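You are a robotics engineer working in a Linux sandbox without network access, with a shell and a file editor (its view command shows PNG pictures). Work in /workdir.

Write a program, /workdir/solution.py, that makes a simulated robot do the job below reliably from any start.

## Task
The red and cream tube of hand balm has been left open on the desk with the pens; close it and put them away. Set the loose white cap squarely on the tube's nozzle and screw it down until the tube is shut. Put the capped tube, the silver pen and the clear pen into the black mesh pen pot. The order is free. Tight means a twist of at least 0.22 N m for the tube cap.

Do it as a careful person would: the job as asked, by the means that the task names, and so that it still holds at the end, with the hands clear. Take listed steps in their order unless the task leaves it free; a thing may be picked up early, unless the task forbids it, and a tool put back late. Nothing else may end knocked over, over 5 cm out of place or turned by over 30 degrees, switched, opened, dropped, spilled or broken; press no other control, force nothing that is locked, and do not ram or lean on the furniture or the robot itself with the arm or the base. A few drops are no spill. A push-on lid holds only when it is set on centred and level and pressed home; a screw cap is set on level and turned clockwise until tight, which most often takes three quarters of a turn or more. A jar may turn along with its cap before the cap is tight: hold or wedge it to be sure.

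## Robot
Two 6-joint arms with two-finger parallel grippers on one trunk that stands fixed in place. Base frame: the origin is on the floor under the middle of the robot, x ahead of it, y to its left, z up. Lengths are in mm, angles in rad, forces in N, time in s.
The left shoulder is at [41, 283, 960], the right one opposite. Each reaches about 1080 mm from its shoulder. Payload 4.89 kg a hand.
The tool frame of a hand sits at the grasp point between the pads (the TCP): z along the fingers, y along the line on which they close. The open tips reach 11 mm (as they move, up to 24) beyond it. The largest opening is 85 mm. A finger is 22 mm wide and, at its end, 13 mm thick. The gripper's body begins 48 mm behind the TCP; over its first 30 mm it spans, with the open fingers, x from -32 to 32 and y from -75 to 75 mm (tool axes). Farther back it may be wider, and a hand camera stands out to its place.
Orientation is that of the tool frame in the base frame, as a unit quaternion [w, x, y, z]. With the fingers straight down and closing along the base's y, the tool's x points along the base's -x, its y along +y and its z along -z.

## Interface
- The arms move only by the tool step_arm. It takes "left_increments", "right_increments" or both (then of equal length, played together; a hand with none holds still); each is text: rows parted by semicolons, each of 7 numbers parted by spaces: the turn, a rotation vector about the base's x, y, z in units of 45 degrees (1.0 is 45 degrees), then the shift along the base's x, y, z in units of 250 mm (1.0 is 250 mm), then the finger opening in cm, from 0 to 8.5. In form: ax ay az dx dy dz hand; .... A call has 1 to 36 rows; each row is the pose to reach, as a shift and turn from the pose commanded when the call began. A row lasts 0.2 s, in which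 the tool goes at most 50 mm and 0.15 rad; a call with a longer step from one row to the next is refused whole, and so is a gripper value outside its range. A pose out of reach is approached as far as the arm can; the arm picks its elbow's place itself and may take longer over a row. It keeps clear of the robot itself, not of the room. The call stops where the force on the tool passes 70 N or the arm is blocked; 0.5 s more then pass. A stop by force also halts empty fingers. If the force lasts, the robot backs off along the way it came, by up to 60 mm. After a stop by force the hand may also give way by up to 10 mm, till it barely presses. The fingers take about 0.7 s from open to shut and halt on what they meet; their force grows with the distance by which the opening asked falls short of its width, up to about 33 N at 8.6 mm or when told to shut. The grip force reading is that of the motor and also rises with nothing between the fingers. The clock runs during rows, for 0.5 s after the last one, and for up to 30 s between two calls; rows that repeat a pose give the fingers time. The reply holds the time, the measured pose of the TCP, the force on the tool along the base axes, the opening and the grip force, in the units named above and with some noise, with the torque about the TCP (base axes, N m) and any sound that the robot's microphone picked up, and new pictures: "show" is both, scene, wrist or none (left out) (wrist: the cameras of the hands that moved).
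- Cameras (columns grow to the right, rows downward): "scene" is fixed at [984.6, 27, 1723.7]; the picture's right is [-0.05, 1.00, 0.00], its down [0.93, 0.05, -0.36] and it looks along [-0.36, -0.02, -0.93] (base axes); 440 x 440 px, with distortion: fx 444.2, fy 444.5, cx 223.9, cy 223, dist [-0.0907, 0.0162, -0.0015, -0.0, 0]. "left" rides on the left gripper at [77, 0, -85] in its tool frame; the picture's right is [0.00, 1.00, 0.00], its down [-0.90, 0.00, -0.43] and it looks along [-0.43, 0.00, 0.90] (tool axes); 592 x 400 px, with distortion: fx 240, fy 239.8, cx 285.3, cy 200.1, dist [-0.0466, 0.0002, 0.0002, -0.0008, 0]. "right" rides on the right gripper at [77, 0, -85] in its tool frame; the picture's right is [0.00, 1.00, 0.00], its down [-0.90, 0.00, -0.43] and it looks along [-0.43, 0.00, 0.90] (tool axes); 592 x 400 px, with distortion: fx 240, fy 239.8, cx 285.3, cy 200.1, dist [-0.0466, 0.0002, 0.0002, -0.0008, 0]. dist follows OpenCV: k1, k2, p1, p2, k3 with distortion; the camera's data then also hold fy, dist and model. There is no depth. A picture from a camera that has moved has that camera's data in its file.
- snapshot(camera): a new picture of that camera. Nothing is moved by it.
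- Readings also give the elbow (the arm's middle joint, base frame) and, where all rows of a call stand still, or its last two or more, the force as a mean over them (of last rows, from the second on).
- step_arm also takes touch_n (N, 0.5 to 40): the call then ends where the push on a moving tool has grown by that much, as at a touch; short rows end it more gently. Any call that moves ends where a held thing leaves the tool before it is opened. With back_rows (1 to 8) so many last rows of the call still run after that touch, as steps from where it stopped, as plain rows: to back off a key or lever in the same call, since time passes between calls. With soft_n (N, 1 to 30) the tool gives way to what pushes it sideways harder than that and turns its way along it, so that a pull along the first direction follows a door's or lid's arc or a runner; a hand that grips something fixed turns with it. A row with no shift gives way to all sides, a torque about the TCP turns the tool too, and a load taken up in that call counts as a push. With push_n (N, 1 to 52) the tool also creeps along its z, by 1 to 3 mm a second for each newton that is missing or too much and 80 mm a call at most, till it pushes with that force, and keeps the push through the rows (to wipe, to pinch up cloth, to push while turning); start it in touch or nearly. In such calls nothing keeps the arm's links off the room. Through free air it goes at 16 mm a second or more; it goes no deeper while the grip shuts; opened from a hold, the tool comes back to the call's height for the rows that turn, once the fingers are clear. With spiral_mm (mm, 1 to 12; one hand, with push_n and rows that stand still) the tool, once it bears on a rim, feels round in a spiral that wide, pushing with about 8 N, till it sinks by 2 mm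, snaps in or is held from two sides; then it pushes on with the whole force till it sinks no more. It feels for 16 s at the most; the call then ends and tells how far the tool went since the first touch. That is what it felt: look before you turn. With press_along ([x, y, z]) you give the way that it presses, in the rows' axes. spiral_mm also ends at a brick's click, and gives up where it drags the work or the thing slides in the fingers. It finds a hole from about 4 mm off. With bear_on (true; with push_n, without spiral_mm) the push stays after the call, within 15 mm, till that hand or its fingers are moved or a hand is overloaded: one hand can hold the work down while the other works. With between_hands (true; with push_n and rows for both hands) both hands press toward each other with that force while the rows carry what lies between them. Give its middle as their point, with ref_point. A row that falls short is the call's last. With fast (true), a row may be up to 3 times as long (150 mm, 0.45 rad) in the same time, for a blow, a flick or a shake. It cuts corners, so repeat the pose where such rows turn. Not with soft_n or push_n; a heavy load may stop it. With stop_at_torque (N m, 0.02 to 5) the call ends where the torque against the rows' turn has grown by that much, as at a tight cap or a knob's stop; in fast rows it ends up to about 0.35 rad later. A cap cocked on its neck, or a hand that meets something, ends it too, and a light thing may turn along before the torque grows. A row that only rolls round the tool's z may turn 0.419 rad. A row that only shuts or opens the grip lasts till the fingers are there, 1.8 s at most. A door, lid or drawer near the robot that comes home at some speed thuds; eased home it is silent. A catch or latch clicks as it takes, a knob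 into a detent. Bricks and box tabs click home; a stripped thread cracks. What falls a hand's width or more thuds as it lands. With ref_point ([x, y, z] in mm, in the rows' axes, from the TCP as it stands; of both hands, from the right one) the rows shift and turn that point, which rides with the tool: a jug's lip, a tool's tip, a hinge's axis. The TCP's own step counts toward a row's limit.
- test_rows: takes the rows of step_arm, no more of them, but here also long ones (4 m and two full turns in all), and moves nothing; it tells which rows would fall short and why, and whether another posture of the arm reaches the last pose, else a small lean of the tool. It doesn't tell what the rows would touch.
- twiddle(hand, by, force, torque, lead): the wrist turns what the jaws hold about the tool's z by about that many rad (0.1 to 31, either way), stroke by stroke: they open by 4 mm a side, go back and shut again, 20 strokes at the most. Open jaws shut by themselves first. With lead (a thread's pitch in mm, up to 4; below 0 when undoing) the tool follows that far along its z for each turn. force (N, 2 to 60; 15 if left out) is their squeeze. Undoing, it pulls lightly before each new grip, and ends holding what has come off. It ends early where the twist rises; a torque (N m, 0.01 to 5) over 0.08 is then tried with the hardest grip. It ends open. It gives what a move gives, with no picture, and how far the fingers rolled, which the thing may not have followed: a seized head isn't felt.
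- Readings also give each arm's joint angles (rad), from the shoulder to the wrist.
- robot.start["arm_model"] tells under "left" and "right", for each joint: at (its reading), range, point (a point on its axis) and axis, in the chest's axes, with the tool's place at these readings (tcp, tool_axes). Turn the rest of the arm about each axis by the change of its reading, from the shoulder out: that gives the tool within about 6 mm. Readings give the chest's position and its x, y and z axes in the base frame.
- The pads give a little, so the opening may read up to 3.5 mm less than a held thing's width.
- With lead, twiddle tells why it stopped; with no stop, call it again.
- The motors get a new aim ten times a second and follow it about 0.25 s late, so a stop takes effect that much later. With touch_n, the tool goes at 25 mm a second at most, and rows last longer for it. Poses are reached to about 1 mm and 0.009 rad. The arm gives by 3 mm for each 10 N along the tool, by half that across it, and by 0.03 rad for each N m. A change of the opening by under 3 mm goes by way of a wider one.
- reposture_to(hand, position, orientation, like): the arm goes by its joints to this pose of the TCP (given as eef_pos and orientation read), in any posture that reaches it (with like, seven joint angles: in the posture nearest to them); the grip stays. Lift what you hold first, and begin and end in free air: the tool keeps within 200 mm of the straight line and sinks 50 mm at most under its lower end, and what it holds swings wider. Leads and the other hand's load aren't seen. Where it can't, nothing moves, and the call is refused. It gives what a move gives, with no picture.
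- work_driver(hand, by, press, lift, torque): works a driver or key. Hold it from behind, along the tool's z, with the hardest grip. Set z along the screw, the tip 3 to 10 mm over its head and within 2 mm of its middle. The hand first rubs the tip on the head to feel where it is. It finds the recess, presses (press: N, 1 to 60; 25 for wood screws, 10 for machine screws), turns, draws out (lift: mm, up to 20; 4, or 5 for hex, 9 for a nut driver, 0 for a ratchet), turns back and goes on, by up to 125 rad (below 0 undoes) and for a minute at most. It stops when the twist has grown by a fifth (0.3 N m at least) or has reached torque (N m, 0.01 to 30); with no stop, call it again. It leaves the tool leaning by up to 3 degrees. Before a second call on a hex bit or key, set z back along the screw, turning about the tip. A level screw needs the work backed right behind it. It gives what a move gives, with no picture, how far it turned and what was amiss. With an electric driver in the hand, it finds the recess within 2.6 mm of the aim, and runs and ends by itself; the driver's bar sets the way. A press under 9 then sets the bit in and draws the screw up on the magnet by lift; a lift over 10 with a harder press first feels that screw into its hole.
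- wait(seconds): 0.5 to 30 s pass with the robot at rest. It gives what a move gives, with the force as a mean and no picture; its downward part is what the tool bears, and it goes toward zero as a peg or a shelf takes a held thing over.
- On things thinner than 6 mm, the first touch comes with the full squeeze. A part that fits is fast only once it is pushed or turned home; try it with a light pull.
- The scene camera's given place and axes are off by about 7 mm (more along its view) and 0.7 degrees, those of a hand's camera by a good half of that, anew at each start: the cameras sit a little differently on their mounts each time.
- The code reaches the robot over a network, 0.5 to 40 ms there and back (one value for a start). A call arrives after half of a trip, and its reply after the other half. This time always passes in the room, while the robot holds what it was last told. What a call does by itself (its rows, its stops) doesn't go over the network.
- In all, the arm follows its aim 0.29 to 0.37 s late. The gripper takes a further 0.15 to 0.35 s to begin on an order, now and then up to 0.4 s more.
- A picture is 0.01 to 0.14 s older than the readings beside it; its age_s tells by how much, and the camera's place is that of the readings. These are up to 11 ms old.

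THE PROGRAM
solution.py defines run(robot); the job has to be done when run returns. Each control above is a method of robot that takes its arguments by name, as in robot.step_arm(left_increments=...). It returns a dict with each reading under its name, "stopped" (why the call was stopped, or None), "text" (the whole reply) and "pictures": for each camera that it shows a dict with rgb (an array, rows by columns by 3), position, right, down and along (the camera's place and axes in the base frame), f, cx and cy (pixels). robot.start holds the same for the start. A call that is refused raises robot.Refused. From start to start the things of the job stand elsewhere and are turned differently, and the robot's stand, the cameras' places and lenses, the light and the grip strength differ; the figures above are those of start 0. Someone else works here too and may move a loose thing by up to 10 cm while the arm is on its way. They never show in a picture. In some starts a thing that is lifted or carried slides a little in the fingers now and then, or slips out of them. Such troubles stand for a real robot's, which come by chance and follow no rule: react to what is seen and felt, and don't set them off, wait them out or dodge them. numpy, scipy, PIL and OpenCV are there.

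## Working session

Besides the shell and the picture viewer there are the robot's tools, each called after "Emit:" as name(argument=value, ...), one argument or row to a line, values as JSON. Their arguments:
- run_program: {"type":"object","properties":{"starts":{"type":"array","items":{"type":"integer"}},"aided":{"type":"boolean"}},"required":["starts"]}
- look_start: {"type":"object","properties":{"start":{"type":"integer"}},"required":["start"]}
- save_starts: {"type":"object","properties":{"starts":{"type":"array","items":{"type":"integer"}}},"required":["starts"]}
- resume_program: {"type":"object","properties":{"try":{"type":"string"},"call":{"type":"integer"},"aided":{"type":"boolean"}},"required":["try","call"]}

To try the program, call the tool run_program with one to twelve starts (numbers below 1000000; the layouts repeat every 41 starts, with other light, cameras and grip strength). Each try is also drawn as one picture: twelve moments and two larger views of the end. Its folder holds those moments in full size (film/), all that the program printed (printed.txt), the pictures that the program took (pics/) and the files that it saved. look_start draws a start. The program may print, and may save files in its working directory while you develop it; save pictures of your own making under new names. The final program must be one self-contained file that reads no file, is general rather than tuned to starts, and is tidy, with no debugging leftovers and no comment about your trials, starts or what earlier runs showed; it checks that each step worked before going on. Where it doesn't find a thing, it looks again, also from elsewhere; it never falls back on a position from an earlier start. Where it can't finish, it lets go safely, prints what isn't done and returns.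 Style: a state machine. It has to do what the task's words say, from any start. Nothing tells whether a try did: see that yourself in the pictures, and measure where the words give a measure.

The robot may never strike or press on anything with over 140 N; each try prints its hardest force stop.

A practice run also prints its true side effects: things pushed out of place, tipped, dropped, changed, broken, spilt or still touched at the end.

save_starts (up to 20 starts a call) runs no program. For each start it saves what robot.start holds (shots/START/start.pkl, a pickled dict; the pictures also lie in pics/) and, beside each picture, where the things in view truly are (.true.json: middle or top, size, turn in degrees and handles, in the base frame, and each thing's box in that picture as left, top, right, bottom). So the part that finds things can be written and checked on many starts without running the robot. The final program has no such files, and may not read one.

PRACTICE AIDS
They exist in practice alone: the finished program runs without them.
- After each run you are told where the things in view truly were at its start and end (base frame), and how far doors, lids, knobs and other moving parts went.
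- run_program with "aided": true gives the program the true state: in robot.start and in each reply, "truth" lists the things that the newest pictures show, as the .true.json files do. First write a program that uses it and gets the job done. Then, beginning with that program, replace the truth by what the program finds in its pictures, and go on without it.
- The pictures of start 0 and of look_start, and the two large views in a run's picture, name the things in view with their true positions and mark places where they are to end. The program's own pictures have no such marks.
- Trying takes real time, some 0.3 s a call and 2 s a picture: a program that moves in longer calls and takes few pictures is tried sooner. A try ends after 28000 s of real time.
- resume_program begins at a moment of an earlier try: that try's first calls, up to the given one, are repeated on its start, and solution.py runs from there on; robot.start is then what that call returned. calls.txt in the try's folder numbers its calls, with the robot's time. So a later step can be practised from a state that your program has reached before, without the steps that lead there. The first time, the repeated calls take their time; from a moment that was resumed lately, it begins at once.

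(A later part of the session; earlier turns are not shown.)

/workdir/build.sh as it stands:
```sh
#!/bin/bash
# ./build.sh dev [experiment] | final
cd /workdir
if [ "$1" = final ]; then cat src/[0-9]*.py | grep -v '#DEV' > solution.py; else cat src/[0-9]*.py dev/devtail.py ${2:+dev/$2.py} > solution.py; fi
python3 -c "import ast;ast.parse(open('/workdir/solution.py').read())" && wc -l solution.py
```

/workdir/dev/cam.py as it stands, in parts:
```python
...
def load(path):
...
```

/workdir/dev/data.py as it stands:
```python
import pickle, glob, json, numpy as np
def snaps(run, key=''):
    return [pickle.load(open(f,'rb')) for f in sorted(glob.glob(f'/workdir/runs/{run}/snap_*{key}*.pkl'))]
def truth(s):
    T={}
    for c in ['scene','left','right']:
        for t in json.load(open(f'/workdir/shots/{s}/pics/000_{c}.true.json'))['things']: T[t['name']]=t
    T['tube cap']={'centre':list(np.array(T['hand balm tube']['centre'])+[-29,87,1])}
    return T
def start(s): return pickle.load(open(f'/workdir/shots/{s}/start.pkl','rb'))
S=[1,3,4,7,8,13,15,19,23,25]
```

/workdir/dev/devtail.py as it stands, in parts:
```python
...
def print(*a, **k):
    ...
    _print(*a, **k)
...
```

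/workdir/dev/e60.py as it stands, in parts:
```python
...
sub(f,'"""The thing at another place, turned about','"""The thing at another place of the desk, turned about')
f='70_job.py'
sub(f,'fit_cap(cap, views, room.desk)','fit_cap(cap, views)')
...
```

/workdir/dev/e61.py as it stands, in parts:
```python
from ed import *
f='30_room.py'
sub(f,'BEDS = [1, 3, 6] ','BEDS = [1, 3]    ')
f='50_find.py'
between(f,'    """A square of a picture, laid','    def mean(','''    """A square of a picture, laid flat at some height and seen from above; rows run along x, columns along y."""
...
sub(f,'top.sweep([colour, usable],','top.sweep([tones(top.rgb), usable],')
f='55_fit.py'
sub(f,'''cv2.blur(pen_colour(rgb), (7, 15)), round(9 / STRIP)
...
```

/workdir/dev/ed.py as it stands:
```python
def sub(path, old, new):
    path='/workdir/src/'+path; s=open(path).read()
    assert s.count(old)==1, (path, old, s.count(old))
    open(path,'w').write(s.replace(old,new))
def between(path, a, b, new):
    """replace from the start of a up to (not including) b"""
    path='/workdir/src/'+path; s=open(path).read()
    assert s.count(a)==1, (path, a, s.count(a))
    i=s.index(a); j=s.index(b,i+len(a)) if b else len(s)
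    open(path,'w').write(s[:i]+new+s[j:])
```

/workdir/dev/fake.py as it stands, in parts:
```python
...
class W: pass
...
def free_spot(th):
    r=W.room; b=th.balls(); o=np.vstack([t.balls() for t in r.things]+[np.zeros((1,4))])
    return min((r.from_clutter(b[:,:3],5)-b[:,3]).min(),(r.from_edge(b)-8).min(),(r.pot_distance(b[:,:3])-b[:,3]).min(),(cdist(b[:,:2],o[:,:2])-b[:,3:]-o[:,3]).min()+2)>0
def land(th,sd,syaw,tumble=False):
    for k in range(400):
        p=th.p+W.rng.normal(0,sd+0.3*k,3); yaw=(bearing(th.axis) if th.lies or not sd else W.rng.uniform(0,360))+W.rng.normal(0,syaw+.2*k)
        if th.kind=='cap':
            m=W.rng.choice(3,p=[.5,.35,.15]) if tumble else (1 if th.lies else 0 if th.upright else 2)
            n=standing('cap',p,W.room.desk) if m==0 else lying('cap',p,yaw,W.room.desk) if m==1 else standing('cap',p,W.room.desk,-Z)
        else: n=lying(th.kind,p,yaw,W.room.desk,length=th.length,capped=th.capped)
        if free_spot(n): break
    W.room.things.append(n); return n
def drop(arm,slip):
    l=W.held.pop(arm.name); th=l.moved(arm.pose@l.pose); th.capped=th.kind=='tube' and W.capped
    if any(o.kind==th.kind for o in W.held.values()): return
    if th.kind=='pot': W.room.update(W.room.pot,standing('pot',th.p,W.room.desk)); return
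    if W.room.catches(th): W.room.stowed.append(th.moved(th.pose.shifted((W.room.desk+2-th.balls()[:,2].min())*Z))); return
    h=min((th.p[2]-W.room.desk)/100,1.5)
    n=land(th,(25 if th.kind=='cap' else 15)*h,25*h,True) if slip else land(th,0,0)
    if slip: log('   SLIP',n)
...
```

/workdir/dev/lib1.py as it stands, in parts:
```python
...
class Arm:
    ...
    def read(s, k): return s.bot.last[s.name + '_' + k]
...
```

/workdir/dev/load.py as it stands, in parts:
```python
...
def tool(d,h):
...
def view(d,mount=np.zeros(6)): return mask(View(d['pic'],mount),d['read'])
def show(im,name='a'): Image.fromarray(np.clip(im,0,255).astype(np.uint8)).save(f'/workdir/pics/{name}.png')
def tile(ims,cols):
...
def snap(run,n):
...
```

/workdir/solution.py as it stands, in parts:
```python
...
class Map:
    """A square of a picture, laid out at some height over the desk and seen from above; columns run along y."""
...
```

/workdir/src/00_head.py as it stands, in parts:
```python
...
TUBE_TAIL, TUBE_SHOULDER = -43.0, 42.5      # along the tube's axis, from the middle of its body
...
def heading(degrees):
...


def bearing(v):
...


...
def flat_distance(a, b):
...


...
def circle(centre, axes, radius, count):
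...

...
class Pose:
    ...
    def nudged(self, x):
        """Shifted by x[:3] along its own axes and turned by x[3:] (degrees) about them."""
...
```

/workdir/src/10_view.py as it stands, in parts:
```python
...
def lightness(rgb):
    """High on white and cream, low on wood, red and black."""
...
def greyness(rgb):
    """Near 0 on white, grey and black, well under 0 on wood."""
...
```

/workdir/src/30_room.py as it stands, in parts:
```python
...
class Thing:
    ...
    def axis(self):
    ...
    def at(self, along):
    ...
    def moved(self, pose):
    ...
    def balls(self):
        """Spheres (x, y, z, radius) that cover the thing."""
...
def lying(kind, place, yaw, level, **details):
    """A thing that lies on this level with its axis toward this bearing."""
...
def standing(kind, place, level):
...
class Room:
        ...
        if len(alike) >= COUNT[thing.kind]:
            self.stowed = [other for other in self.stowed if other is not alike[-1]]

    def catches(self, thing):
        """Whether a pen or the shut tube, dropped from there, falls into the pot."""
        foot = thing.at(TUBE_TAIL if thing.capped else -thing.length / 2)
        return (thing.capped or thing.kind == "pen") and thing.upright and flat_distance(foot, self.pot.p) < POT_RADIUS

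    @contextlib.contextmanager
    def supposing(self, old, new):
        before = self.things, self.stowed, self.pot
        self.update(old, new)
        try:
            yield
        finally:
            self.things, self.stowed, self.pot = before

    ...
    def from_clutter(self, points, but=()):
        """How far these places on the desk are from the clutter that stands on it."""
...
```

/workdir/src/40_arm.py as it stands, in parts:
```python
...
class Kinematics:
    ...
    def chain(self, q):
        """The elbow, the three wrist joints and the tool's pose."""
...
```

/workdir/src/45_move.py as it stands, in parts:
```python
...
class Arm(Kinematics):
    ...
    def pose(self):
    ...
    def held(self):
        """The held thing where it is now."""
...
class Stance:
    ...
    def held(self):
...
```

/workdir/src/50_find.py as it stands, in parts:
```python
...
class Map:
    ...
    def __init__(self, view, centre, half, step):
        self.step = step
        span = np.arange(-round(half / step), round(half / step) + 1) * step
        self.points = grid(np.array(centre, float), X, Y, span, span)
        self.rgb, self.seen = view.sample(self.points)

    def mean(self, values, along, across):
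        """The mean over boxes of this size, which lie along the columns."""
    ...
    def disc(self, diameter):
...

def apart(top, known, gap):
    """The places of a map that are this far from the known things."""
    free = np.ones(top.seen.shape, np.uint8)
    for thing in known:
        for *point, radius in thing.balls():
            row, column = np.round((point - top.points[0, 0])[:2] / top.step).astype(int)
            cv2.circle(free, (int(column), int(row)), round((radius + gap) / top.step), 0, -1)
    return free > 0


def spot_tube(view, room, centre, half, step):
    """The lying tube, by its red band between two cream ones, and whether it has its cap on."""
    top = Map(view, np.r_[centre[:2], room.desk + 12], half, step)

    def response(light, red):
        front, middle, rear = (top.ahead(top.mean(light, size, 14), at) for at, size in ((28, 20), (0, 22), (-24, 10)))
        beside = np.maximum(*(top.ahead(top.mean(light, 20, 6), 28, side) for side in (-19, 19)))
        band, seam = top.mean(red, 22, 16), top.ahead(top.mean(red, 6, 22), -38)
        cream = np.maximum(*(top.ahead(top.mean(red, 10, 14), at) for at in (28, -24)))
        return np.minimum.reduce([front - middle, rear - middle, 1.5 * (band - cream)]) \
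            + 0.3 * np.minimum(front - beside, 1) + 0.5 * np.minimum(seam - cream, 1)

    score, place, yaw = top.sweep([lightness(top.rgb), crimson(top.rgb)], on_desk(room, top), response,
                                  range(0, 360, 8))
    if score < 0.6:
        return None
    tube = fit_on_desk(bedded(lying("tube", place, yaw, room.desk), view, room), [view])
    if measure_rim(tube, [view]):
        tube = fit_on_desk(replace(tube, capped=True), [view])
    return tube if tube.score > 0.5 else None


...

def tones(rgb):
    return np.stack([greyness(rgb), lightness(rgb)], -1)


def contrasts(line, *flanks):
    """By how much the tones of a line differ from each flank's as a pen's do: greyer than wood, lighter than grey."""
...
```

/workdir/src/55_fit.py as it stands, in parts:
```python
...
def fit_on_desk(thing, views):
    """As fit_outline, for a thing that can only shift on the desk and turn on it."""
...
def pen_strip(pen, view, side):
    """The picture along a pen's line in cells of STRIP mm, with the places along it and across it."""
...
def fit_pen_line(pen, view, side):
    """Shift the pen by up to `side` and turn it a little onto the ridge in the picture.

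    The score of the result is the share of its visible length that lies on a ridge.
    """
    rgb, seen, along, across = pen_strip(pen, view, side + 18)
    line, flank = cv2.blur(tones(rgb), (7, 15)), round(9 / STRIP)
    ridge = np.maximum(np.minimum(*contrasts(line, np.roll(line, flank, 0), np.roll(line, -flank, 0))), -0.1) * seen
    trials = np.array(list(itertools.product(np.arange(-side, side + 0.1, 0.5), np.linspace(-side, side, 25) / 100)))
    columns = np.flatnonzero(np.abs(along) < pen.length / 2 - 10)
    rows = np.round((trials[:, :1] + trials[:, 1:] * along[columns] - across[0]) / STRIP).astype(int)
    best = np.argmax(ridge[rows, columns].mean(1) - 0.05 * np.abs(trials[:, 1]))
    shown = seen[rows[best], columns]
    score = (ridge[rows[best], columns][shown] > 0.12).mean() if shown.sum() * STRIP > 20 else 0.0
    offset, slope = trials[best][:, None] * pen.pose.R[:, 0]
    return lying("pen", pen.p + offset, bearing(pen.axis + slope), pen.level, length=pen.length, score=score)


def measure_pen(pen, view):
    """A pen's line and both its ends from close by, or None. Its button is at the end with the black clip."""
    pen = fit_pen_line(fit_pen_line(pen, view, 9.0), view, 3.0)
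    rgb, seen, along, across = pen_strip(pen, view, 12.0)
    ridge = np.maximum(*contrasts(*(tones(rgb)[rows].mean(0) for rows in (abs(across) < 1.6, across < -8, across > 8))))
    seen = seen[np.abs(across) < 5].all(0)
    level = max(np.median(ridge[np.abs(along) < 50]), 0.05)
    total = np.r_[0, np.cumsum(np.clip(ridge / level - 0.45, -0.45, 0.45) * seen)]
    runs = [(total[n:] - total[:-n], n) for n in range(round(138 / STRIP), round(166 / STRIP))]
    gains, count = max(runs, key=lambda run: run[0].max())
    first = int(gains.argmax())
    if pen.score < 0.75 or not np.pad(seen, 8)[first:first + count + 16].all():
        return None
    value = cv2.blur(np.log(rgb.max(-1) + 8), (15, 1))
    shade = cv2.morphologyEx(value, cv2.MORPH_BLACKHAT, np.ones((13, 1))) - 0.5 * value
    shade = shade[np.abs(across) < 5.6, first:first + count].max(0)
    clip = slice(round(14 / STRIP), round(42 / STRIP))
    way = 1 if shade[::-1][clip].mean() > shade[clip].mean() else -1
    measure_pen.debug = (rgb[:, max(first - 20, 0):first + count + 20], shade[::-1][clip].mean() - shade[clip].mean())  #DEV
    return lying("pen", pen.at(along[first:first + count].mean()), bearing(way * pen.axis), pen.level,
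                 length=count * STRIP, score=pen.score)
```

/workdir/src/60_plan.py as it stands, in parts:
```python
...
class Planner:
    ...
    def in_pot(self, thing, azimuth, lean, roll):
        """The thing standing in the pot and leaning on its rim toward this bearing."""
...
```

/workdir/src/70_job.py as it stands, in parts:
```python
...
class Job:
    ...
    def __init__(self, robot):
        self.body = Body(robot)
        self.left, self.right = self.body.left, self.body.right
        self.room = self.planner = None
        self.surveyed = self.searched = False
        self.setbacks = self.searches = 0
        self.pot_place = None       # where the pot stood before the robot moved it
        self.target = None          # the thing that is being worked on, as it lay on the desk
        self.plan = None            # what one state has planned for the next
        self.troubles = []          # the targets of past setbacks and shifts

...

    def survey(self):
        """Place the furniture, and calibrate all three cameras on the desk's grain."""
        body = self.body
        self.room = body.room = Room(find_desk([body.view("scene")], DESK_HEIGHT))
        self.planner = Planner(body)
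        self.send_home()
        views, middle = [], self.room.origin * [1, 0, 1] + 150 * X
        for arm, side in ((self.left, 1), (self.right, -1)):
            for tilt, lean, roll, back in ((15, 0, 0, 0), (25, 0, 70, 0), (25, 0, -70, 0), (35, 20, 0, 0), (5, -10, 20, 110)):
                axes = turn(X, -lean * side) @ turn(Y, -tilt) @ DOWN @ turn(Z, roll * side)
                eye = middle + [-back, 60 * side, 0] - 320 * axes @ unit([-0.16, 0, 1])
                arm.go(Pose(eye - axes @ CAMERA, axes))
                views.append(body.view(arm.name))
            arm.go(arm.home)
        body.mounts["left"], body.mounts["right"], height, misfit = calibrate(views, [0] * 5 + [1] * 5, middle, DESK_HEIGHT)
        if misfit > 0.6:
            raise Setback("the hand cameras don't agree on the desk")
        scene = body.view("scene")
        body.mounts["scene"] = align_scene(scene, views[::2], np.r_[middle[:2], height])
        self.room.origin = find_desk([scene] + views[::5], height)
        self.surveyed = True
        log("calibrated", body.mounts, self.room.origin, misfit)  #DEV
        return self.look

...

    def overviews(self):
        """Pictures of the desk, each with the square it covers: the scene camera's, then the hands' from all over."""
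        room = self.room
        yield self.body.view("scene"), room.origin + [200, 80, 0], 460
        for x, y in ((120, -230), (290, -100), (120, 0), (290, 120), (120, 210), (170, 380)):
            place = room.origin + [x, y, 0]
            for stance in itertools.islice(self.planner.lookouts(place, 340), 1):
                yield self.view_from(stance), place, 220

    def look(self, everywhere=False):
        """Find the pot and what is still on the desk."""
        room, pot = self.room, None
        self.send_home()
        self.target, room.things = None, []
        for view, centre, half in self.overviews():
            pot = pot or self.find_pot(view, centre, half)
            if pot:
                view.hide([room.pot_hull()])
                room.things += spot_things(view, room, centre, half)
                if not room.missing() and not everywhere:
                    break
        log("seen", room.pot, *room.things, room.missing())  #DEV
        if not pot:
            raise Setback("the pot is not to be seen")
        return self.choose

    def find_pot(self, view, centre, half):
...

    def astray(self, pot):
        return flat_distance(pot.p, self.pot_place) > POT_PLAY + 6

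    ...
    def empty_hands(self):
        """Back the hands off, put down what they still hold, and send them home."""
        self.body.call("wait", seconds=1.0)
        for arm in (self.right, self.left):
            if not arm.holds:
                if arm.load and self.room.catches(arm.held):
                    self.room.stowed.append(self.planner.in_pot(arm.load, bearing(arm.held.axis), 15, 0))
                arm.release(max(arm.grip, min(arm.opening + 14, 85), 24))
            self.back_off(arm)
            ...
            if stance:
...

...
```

View /workdir/pics/a.png

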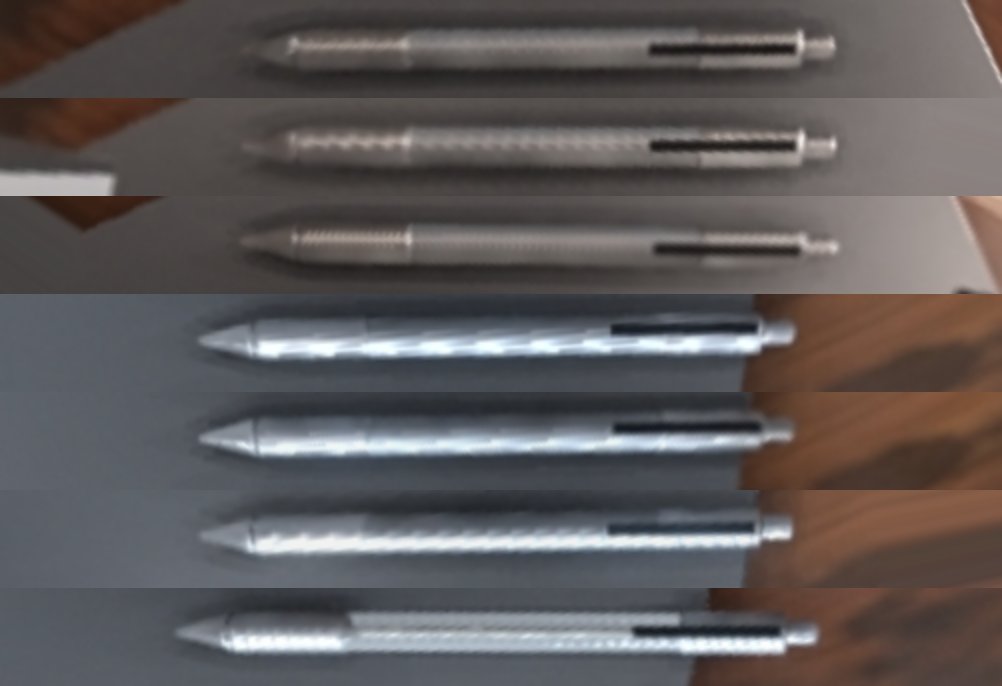

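```bash
cd /workdir/dev; cat > e62.py <<'E'
from ed import *
f='50_find.py'
sub(f,'''def tones(rgb):
    return np.stack([greyness(rgb), lightness(rgb)], -1)
''','''def tones(rgb, gap=1):
    """Greyness and lightness, with dark lines of up to so many rows, such as a pen's clip, filled in."""
    return np.dstack([greyness(rgb), cv2.morphologyEx(lightness(rgb), cv2.MORPH_CLOSE, np.ones((gap, 1)))])
''')
sub(f,'''        self.step = step
        span''','''        self.step, self.eye = step, view.pose.p
        span''')
between(f,'def apart(','def spot_tube','''def apart(top, known, gap):
    """The places of a map that are this far from where the known things show in it."""
    free, corner = np.ones(top.seen.shape, np.uint8), top.points[0, 0]
    for ball in itertools.chain(*(thing.balls() for thing in known)):
        place = top.eye + (ball[:3] - top.eye) * (corner - top.eye)[2] / (ball[:3] - top.eye)[2]
        row, column = np.round((place - corner)[:2] / top.step).astype(int)
        cv2.circle(free, (int(column), int(row)), round((ball[3] + gap) / top.step), 0, -1)
    return free > 0


''')
f='55_fit.py'
sub(f,'cv2.blur(tones(rgb), (7, 15))','cv2.blur(tones(rgb, 11), (7, 15))')
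sub(f,'''    ridge = np.maximum(*contrasts(*(tones(rgb)[rows].mean(0) for rows in (abs(across) < 1.6, across < -8, across > 8))))
    seen = seen[np.abs(across) < 5].all(0)
''','''    lanes = (tones(rgb, 11)[rows].mean(0) for rows in (np.abs(across) < 1.6, across < -8, across > 8))
    ridge, seen = np.maximum(*contrasts(*lanes)), seen[np.abs(across) < 5].all(0)
''')
E
python3 e62.py; python3 t53.py 2>&1 | grep -v scene | tail -22
cat > t56.py <<'E'
# regression: measure_pen on all logged close looks
from load import *
import re
def log(*a): pass
R=[]
for run in sorted(glob.glob('/workdir/runs/0[12][0-9]_*')):
    if not glob.glob(run+'/log.txt'): continue
    name=run.split('/')[-1]
    for l in open(run+'/log.txt'):
        m=re.match(r'\[(\d+) \S+ pen (<pen \[(.*?)\] ax (\S+)/.* L(\d+)>|None)',l)
        if not m or not m[3]: continue
        try: d=snap(name,int(m[1]))
        except Exception as e: continue
        p=np.array(m[3].split(),float); o=lying('pen',p,float(m[4]),p[2]-4.5,length=153)
        n=measure_pen(lying('pen',o.at(6)+2*o.pose.R[:,0],float(m[4])+1.5,p[2]-4.5,length=153),d['view'])
        t=min((t for t in d['truth'] if t['name'] in('silver pen','clear pen')),key=lambda t:flat_distance(t['centre'],p))
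        if not n or n.axis@o.axis<0.99: print('BAD',name,m[1],n and n.axis@o.axis); continue
        R.append([n.length-float(m[5]),(n.p-o.p)@o.axis,(n.p-o.p)@o.pose.R[:,0],n.length-(147 if 'sil' in t['name'] else 159),float(m[5])-(147 if 'sil' in t['name'] else 159)])
R=np.array(R); print(len(R),'mean',R.mean(0),'sd',R.std(0),'min',R.min(0),'max',R.max(0))
E
python3 t56.py
```

```text
023_start42 72 right ['tube[799.  91. 759.] -91 s0.89 L0', 'pen[917. 140. 757.] 88 s0.40 L153']
[('sil', [728.0, -431.0, 777.0], -122.0), ('cle', [917.0, 131.0, 758.0], 89.0)]
023_start57 62 right ['pen[ 855. -485.  777.] 120 s0.29 L153', 'pen[1140. -514.  757.] 96 s0.22 L153']
023_start57 65 right ['cap[898.  16. 765.] 86 s0.86 L0', 'pen[1007.   38.  757.] 4 s0.45 L153']
023_start57 104 right ['pen[ 965. -405.  777.] 112 s0.45 L153', 'pen[ 847. -468.  777.] 112 s0.25 L153']
023_start57 107 right ['cap[898.  15. 765.] 87 s0.87 L0']
023_start57 109 right ['tube[899.  42. 759.] -92 s0.90 L0']
023_start57 112 right ['tube[898.  41. 759.] -91 s0.89 L0', 'cap[869. 129. 760.] 0 s0.87 L0']
023_start57 125 right ['pen[ 966. -406.  777.] 112 s0.45 L153', 'pen[ 847. -471.  777.] 116 s0.28 L153']
[('sil', [857.0, -483.0, 777.0], 114.0), ('cle', [966.0, -397.0, 777.0], 111.0)]
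021_start0 549 right ['tube[ 834. -302.  779.] 116 s0.90 L0', 'pen[780. -28. 757.] 64 s0.21 L153', 'pen[1035. -402.  757.] 92 s0.19 L153']
021_start0 552 right ['pen[1030.  180.  757.] 4 s0.26 L153']
[('sil', [723.0, -135.0, 816.0], -55.0), ('cle', [745.0, -118.0, 830.0], 20.0)]
023_start42 58 [ 724. -438.  777.] -121 s0.91 L138 [728.0, -431.0, 777.0] -122.0 1.1986465
023_start42 60 [ 724. -439.  777.] -121 s0.90 L138 [728.0, -431.0, 777.0] -122.0 1.3745183
023_start42 63 None [728.0, -431.0, 777.0] -122.0 None
023_start57 53 [ 852. -479.  777.] 114 s1.00 L140 [857.0, -483.0, 777.0] 114.0 0.87931323
023_start57 55 [ 852. -479.  777.] 114 s1.00 L142 [857.0, -483.0, 777.0] 114.0 1.1556048
023_start57 58 [ 852. -478.  777.] 114 s1.00 L138 [857.0, -483.0, 777.0] 114.0 0.5721389
023_start57 94 [ 962. -393.  777.] 110 s1.00 L156 [966.0, -397.0, 777.0] 111.0 1.1550847
023_start57 98 [ 963. -395.  777.] 110 s1.00 L160 [966.0, -397.0, 777.0] 111.0 1.1221293
023_start57 100 [ 962. -393.  777.] 110 s1.00 L157 [966.0, -397.0, 777.0] 111.0 1.1882598
BAD 014_start1 180 None
BAD 014_start1 206 None
BAD 014_start1 214 None
BAD 014_start1 257 None
BAD 014_start1 274 None
BAD 014_start1 291 None
BAD 014_start1 307 None
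BAD 014_start1 319 None
BAD 014_start16 239 None
BAD 014_start16 248 None
BAD 014_start16 256 None
BAD 014_start16 264 None
BAD 014_start16 272 None
BAD 014_start16 280 None
BAD 014_start16 293 None
BAD 014_start16 301 None
BAD 014_start16 346 None
BAD 014_start16 354 None
BAD 016_start7 234 -0.9999374925592802
BAD 016_start7 256 -0.999993215057732
BAD 021_start27 438 -0.9999361274504395
159 mean [ 0.18 -0.21 -0.06  0.18 -0.01] sd [1.85 1.58 0.27 3.15 3.34] min [ -4.   -13.94  -0.55  -7.    -9.  ] max [15.5   0.57  1.38 18.5  19.  ]
```

```bash
cd /workdir/dev; cat > t56.py <<'E'
# regression: measure_pen on all logged close looks, against the truth
from load import *
import re
def log(*a): pass
R=[]; ims=[]
for run in sorted(glob.glob('/workdir/runs/0[12][0-9]_*')):
    if not glob.glob(run+'/log.txt'): continue
    name=run.split('/')[-1]
    for l in open(run+'/log.txt'):
        m=re.match(r'\[(\d+) \S+ pen (<pen \[(.*?)\] ax (\S+)/.* L(\d+)>|None)',l)
        if not m or not m[3]: continue
        try: d=snap(name,int(m[1]))
        except Exception as e: continue
        p=np.array(m[3].split(),float); o=lying('pen',p,float(m[4]),p[2]-4.5,length=153)
        ts=[t for t in d['truth'] if t['name'] in('silver pen','clear pen') and flat_distance(t['centre'],p)<25]
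        if not ts: continue
        t=min(ts,key=lambda t:flat_distance(t['centre'],p))
        n=measure_pen(lying('pen',o.at(6)+2*o.pose.R[:,0],float(m[4])+1.5,p[2]-4.5,length=153),d['view'])
        ax=heading(t['yaw']); L=147 if 'sil' in t['name'] else 159
        if not n or n.axis@ax<0.99 or abs(n.length-L)>9 or abs(measure_pen.debug[1])<0.25:
            print('BAD',name,m[1],t['name'],n and (round(n.axis@ax),n.length,measure_pen.debug[1]),'old',round(o.axis@ax),m[5])
            ims.append(cv2.resize(pen_strip(o,d['view'],12.)[0]*1.4,None,fx=1.3,fy=1.3))
        if n: R.append([n.length-L,(n.p-t['centre'])@ax,(n.p-t['centre'])@n.pose.R[:,0]])
R=np.array(R); print(len(R),'mean',R.mean(0),'sd',R.std(0),'min',R.min(0),'max',R.max(0)); show(tile(ims,2))
E
python3 t56.py
```

```text
BAD 014_start4 145 silver pen (1, 149.5, np.float32(0.15286982)) old 1 150
BAD 014_start4 169 silver pen (1, 149.0, np.float32(0.2106123)) old 1 149
BAD 016_start2 198 silver pen (-1, 147.0, np.float32(0.7691628)) old -1 147
BAD 016_start2 224 silver pen (-1, 165.5, np.float32(0.14124286)) old -1 166
BAD 016_start2 248 silver pen (-1, 147.5, np.float32(0.5907626)) old -1 148
BAD 016_start2 269 silver pen (-1, 147.5, np.float32(0.3703127)) old -1 147
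BAD 016_start7 160 clear pen (1, 160.0, np.float32(0.24686682)) old 1 160
BAD 016_start7 234 silver pen (1, 149.0, np.float32(-0.14047289)) old -1 149
BAD 016_start7 256 silver pen (1, 148.5, np.float32(-0.01914978)) old -1 148
BAD 021_start0 464 clear pen (1, 160.5, np.float32(0.1464504)) old 1 160
BAD 021_start0 492 clear pen (-1, 162.0, np.float32(0.06439006)) old -1 162
BAD 021_start0 518 clear pen (1, 161.5, np.float32(0.009410381)) old 1 161
BAD 021_start27 438 clear pen (-1, 162.5, np.float32(-0.010566115)) old 1 162
BAD 021_start27 463 clear pen (1, 161.5, np.float32(0.061412215)) old 1 161
BAD 021_start27 572 silver pen (1, 150.5, np.float32(0.044303536)) old 1 150
BAD 021_start27 595 silver pen (-1, 151.0, np.float32(0.35237885)) old -1 151
BAD 021_start27 621 silver pen (-1, 151.0, np.float32(0.020257592)) old -1 151
156 mean [0.12 4.08 0.26] sd [3.1  2.13 0.82] min [-7.   -7.79 -2.26] max [18.5   9.    1.99]
```

View /workdir/pics/a.png

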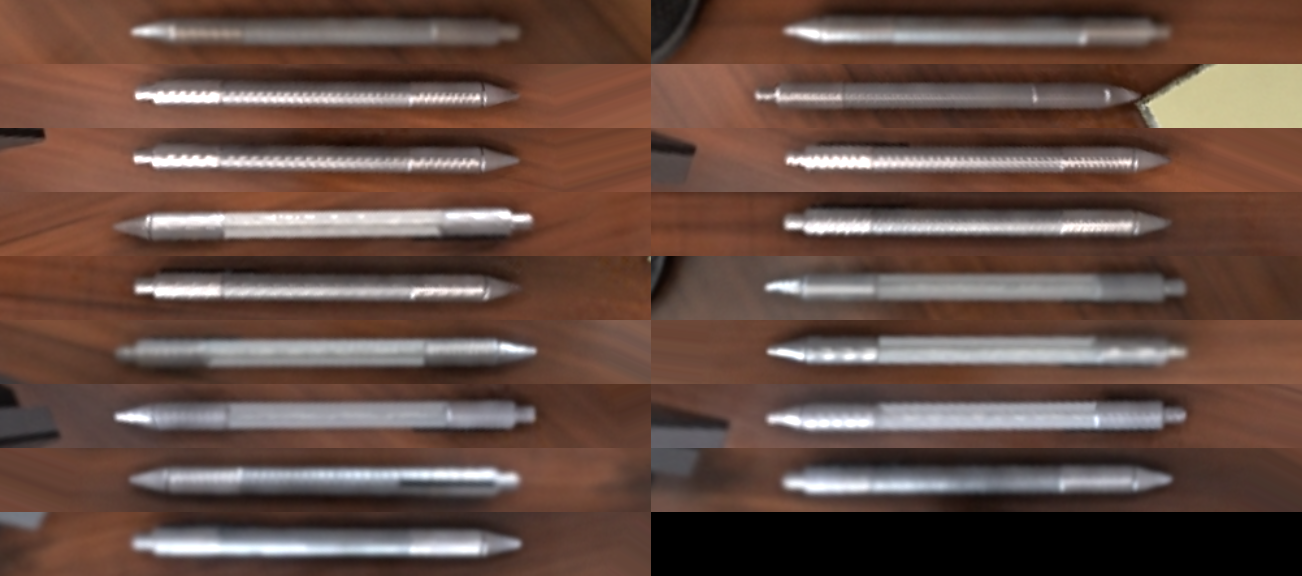

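```bash
cd /workdir/dev; cat > t57.py <<'E'
from load import *
import re
def log(*a): pass
R=[]
for run in sorted(glob.glob('/workdir/runs/0[12][0-9]_*')):
    if not glob.glob(run+'/log.txt'): continue
    name=run.split('/')[-1]
    for l in open(run+'/log.txt'):
        m=re.match(r'\[(\d+) \S+ pen (<pen \[(.*?)\] ax (\S+)/.* L(\d+)>|None)',l)
        if not m or not m[3]: continue
        try: d=snap(name,int(m[1]))
        except Exception as e: continue
        p=np.array(m[3].split(),float); o=lying('pen',p,float(m[4]),p[2]-4.5,length=153)
        ts=[t for t in d['truth'] if t['name'] in('silver pen','clear pen') and flat_distance(t['centre'],p)<25]
        if not ts: continue
        t=min(ts,key=lambda t:flat_distance(t['centre'],p))
        n=measure_pen(lying('pen',p,t['yaw'],p[2]-4.5,length=153),d['view'])
        if not n: continue
        s=measure_pen.debug[1]
        n=lying('pen',n.p,bearing(n.axis*np.sign(n.axis@heading(t['yaw']))),n.level,length=n.length)
        rgb,seen,along,across=pen_strip(n,d['view'],12.)
        T=tones(rgb,11); row=[s]
        for lo,hi in ((7,11),(8,12),(6,10)):
          for a,b in ((2.4,4.6),(0,5)):
            r=np.maximum(*contrasts(*(T[rows].mean(0) for rows in ((abs(across)>=a)&(abs(across)<b),across<-8,across>8))))
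            e=n.length/2-abs(along); z=(e>lo)&(e<hi)
            row.append((r[z&(along>0)].mean()-r[z&(along<0)].mean())/np.median(r[abs(along)<50]))
        R.append(row)
R=np.array(R); print(R.mean(0),R.std(0),(R<0).sum(0)); print(R[np.argsort(R[:,0])][:18])
for k in (0,1,2,3): print(k,[(R[:,0]+k*R[:,j]<0).sum() for j in range(1,7)])
E
python3 t57.py
```

```text
[0.65 0.13 0.1  0.15 0.1  0.08 0.08] [0.43 0.19 0.16 0.19 0.16 0.2  0.16] [ 9 44 49 33 45 58 59]
[[-0.68  0.08  0.02  0.04 -0.    0.11  0.04]
 [-0.62  0.2   0.1   0.12  0.05  0.22  0.1 ]
 [-0.28  0.27  0.21  0.29  0.23  0.26  0.2 ]
 [-0.22  0.29  0.29  0.3   0.29  0.24  0.27]
 [-0.15  0.13  0.06  0.09  0.03  0.14  0.06]
 [-0.14  0.33  0.32  0.4   0.37  0.27  0.28]
 [-0.14  0.   -0.08  0.02 -0.06 -0.03 -0.1 ]
 [-0.09 -0.45 -0.35 -0.33 -0.29 -0.57 -0.39]
 [-0.05  0.48  0.42  0.55  0.45  0.37  0.36]
 [ 0.01  0.27  0.22  0.29  0.23  0.25  0.21]
 [ 0.03  0.05 -0.09  0.03 -0.1   0.05 -0.09]
 [ 0.11  0.02 -0.09  0.   -0.11  0.03 -0.09]
 [ 0.13  0.34  0.32  0.46  0.41  0.22  0.25]
 [ 0.13  0.37  0.27  0.46  0.33  0.27  0.21]
 [ 0.13  0.39  0.29  0.44  0.32  0.33  0.25]
 [ 0.22  0.2   0.01  0.22  0.03  0.16 -0.02]
 [ 0.24  0.19  0.28  0.14  0.25  0.23  0.29]
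 [ 0.27  0.27  0.22  0.31  0.23  0.21  0.18]]
0 [np.int64(9), np.int64(9), np.int64(9), np.int64(9), np.int64(9), np.int64(9)]
1 [np.int64(6), np.int64(7), np.int64(5), np.int64(7), np.int64(6), np.int64(7)]
2 [np.int64(4), np.int64(8), np.int64(5), np.int64(8), np.int64(8), np.int64(8)]
3 [np.int64(7), np.int64(10), np.int64(6), np.int64(10), np.int64(22), np.int64(11)]
```

```bash
cd /workdir/dev; cat > t58.py <<'E'
from load import *
import re
def log(*a): pass
def pot_picture(view,pot):
    top=Map(view,pot.at(70),60,2.0); return lightness(top.rgb), top
out={}
for run in sorted(glob.glob('/workdir/runs/0[12][0-9]_*')):
    if not glob.glob(run+'/log.txt'): continue
    name=run.split('/')[-1]; prev=None
    for f in sorted(glob.glob(run+'/snap_*scene.pkl')):
        n=int(f.split('snap_')[1][:3])
        try: d=snap(name,n)
        except Exception: continue
        if not d['state']['room'] or not d['state']['room'][1] or d['left'] or d['right']: continue
        if max(np.linalg.norm(tool(d,h).p-[480,330*s,1080]) for h,s in (('left',1),('right',-1)))>5: continue
        T={t['name']:t for t in d['truth'] or []}
        if 'pen pot' not in T: continue
        pot=fit_on_desk(standing('pot',T['pen pot']['centre'],d['state']['room'][0][2]),[d['view']])
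        inside={k for k in ('hand balm tube','silver pen','clear pen') if k in T and flat_distance(T[k]['centre'],pot.p)<45 and T[k]['centre'][2]>780}
        L,top=pot_picture(d['view'],pot); r=flat_distance(top.points,pot.p)
        if prev:
            g=L-cv2.dilate(prev[0],np.ones((3,3)))
            a=[int(((g>t)&(r<rr)).sum()*4) for t in (0.3,0.5) for rr in (36,55)]
            key=tuple(sorted(inside-prev[1])); out.setdefault(key,[]).append((a,name[1:3]+name[9:],n))
        prev=L,inside
for k,v in out.items():
    v.sort(key=lambda x:x[0][0]); print(k,len(v)); print('   ',v[-7:] if not k else v[:6])
E
python3 t58.py
```

```text
('hand balm tube',) 18
    [([416, 764, 264, 580], '130', 116), ([452, 864, 188, 552], '162', 139), ([460, 760, 268, 556], '193', 220), ([508, 860, 220, 532], '167', 120), ([532, 680, 436, 564], '2021', 272), ([584, 672, 512, 580], '141', 105)]
() 315
    [([0, 0, 0, 0], '2127', 618), ([0, 0, 0, 0], '2127', 654), ([0, 0, 0, 0], '2357', 102), ([0, 0, 0, 0], '2357', 123), ([4, 8, 0, 0], '210', 330), ([48, 140, 28, 64], '2025', 201), ([608, 792, 516, 632], '1425', 270)]
('silver pen',) 18
    [([0, 56, 0, 36], '2022', 310), ([4, 124, 0, 84], '211', 485), ([44, 68, 0, 0], '210', 382), ([56, 56, 44, 44], '167', 279), ([92, 180, 12, 72], '141', 150), ([108, 108, 72, 72], '162', 314)]
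('clear pen',) 18
    [([24, 112, 0, 24], '2127', 539), ([124, 128, 56, 56], '210', 546), ([200, 200, 160, 160], '167', 206), ([204, 244, 172, 180], '2021', 322), ([212, 212, 100, 100], '202', 315), ([256, 300, 140, 184], '130', 191)]
```

```bash
cd /workdir/dev; cat > e63.py <<'E'
from ed import *
between('30_room.py','    def catches(','    @contextlib','')
f='50_find.py'
s=open('/workdir/src/'+f).read().rstrip('\n')
open('/workdir/src/'+f,'w').write(s+'''


def shows_more(before, after):
    """Whether the second of two maps of the pot has light things in it that the first has not."""
    gain = lightness(after.rgb) - cv2.dilate(lightness(before.rgb), np.ones((3, 3)))
    return ((gain > 0.3) * after.disc(len(gain) * after.step - 1)).sum() * after.step ** 2 > 30


''')
f='70_job.py'
sub(f,'''        self.target = None          # the thing that is being''','''        self.pot_map = None         # how the scene camera last showed it
        self.fallen = None          # a pen or the shut tube that has just slipped out
        self.target = None          # the thing that is being''')
sub(f,'''    def overviews(self):
        """Pictures of the desk, each with the square it covers: the scene camera's, then the hands' from all over."""
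        room = self.room
        yield self.body.view("scene"), room.origin + [200, 80, 0], 460
        for x, y in ((120, -230), (290, -100), (120, 0), (290, 120), (120, 210), (170, 380)):''','''    def overviews(self, scene):
        """Pictures of the desk, each with the square it covers: the scene camera's, then the hands' from all over."""
        room = self.room
        yield scene, room.origin + [200, 40, 0], 480
        for x, y in ((120, -280), (290, -100), (120, 0), (290, 120), (120, 210), (170, 380)):''')
sub(f,'''        self.target, room.things = None, []
        for view, centre, half in self.overviews():
            pot = pot or self.find_pot(view, centre, half)
            if pot:
                view.hide''','''        self.target, room.things, scene = None, [], self.body.view("scene")
        for view, centre, half in self.overviews(scene):
            pot = pot or self.find_pot(view, centre, half)
            if pot:
                self.check_catch(scene)
                view.hide''')
sub(f,'''    def astray(self, pot):''','''    def check_catch(self, scene):
        """Count a thing that has slipped out as put away if it is seen to have fallen into the pot."""
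        before, self.pot_map = self.pot_map, Map(scene, self.room.pot.at(70.0), 56, 2.0)
        if self.fallen and shows_more(before, self.pot_map):
            log("caught", self.fallen)  #DEV
            self.room.stowed.append(self.planner.in_pot(self.fallen, bearing(self.fallen.axis), 15, 0))
        self.fallen = None

    def astray(self, pot):''')
sub(f,'''                if arm.load and self.room.catches(arm.held):
                    self.room.stowed.append(self.planner.in_pot(arm.load, bearing(arm.held.axis), 15, 0))
''','''                if arm.load and (arm.load.capped or arm.load.kind == "pen"):
                    self.fallen = arm.held
''')
E
python3 e63.py
python3 - <<'E'
s=open('fake.py').read()
s=s.replace("r.from_clutter(b[:,:3],5)","r.from_clutter(b[:,:3],[3])").replace("standing('cap',p,W.room.desk,-Z)","(lambda c:c.moved(c.pose.nudged([0,0,0,180,0,0])))(standing('cap',p,W.room.desk))")
s=s.replace("if W.room.catches(th): W.room.stowed","if (th.capped or th.kind=='pen') and th.upright and flat_distance(th.at(TUBE_TAIL if th.capped else -th.length/2),W.room.pot.p)<40: W.room.stowed")
s=s.replace("def survey(self):","def Map(*a): return len(W.room.stowed)\ndef shows_more(a,b): return b>a\ndef survey(self):")
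open('fake.py','w').write(s)
E
export OMP_NUM_THREADS=1; (timeout 560 python3 fake.py 60:90:2 > /tmp/f1.txt 2>&1 &); timeout 560 python3 fake.py 31:60:2 > /tmp/f2.txt 2>&1; cat /tmp/f1.txt /tmp/f2.txt | cut -c1-220
```

```text
60 ok   44s calls 135 slips 5 hits 0 nudges 0 shifts 5 pot 0 {} 
62 ok   75s calls 254 slips 10 hits 0 nudges 0 shifts 6 pot 0 {} 
64 ok   41s calls 133 slips 4 hits 0 nudges 0 shifts 6 pot 0 {} 
66 ok   29s calls 130 slips 6 hits 0 nudges 0 shifts 4 pot 29 {} 
68 ok   67s calls 145 slips 4 hits 0 nudges 1 shifts 3 pot 38 {} 
70 ok   87s calls 216 slips 10 hits 0 nudges 0 shifts 9 pot 0 {'the pen is no longer where it was.': 1} 
72 ok   59s calls 202 slips 10 hits 0 nudges 0 shifts 5 pot 0 {} 
74 ok   48s calls 166 slips 7 hits 0 nudges 0 shifts 9 pot 0 {} 
76 ok   82s calls 172 slips 5 hits 0 nudges 0 shifts 8 pot 0 {'a close look shows no cap where on': 1} 
31 ok   59s calls 198 slips 6 hits 0 nudges 0 shifts 8 pot 27 {} 
33 ok   51s calls 110 slips 2 hits 0 nudges 0 shifts 3 pot 58 {} 
35 ok   25s calls 102 slips 1 hits 0 nudges 0 shifts 3 pot 39 {} 
37 ok   47s calls 160 slips 4 hits 0 nudges 0 shifts 5 pot 0 {} 
39 ok   29s calls 112 slips 1 hits 0 nudges 0 shifts 3 pot 42 {} 
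41 ok   58s calls 216 slips 5 hits 0 nudges 0 shifts 9 pot 32 {} 
43 ok   28s calls 136 slips 5 hits 0 nudges 0 shifts 2 pot 0 {} 
45 ok   16s calls 78 slips 1 hits 0 nudges 0 shifts 0 pot 38 {} 
47 ok   37s calls 140 slips 2 hits 0 nudges 0 shifts 4 pot 0 {} 
49 ok   64s calls 116 slips 1 hits 0 nudges 0 shifts 4 pot 40 {'a close look shows no cap where on': 1} 
51 ok   35s calls 111 slips 0 hits 0 nudges 0 shifts 4 pot 59 {'the pen is no longer where it was.': 1} 
53 ok   26s calls 106 slips 0 hits 0 nudges 0 shifts 3 pot 0 {} 
```

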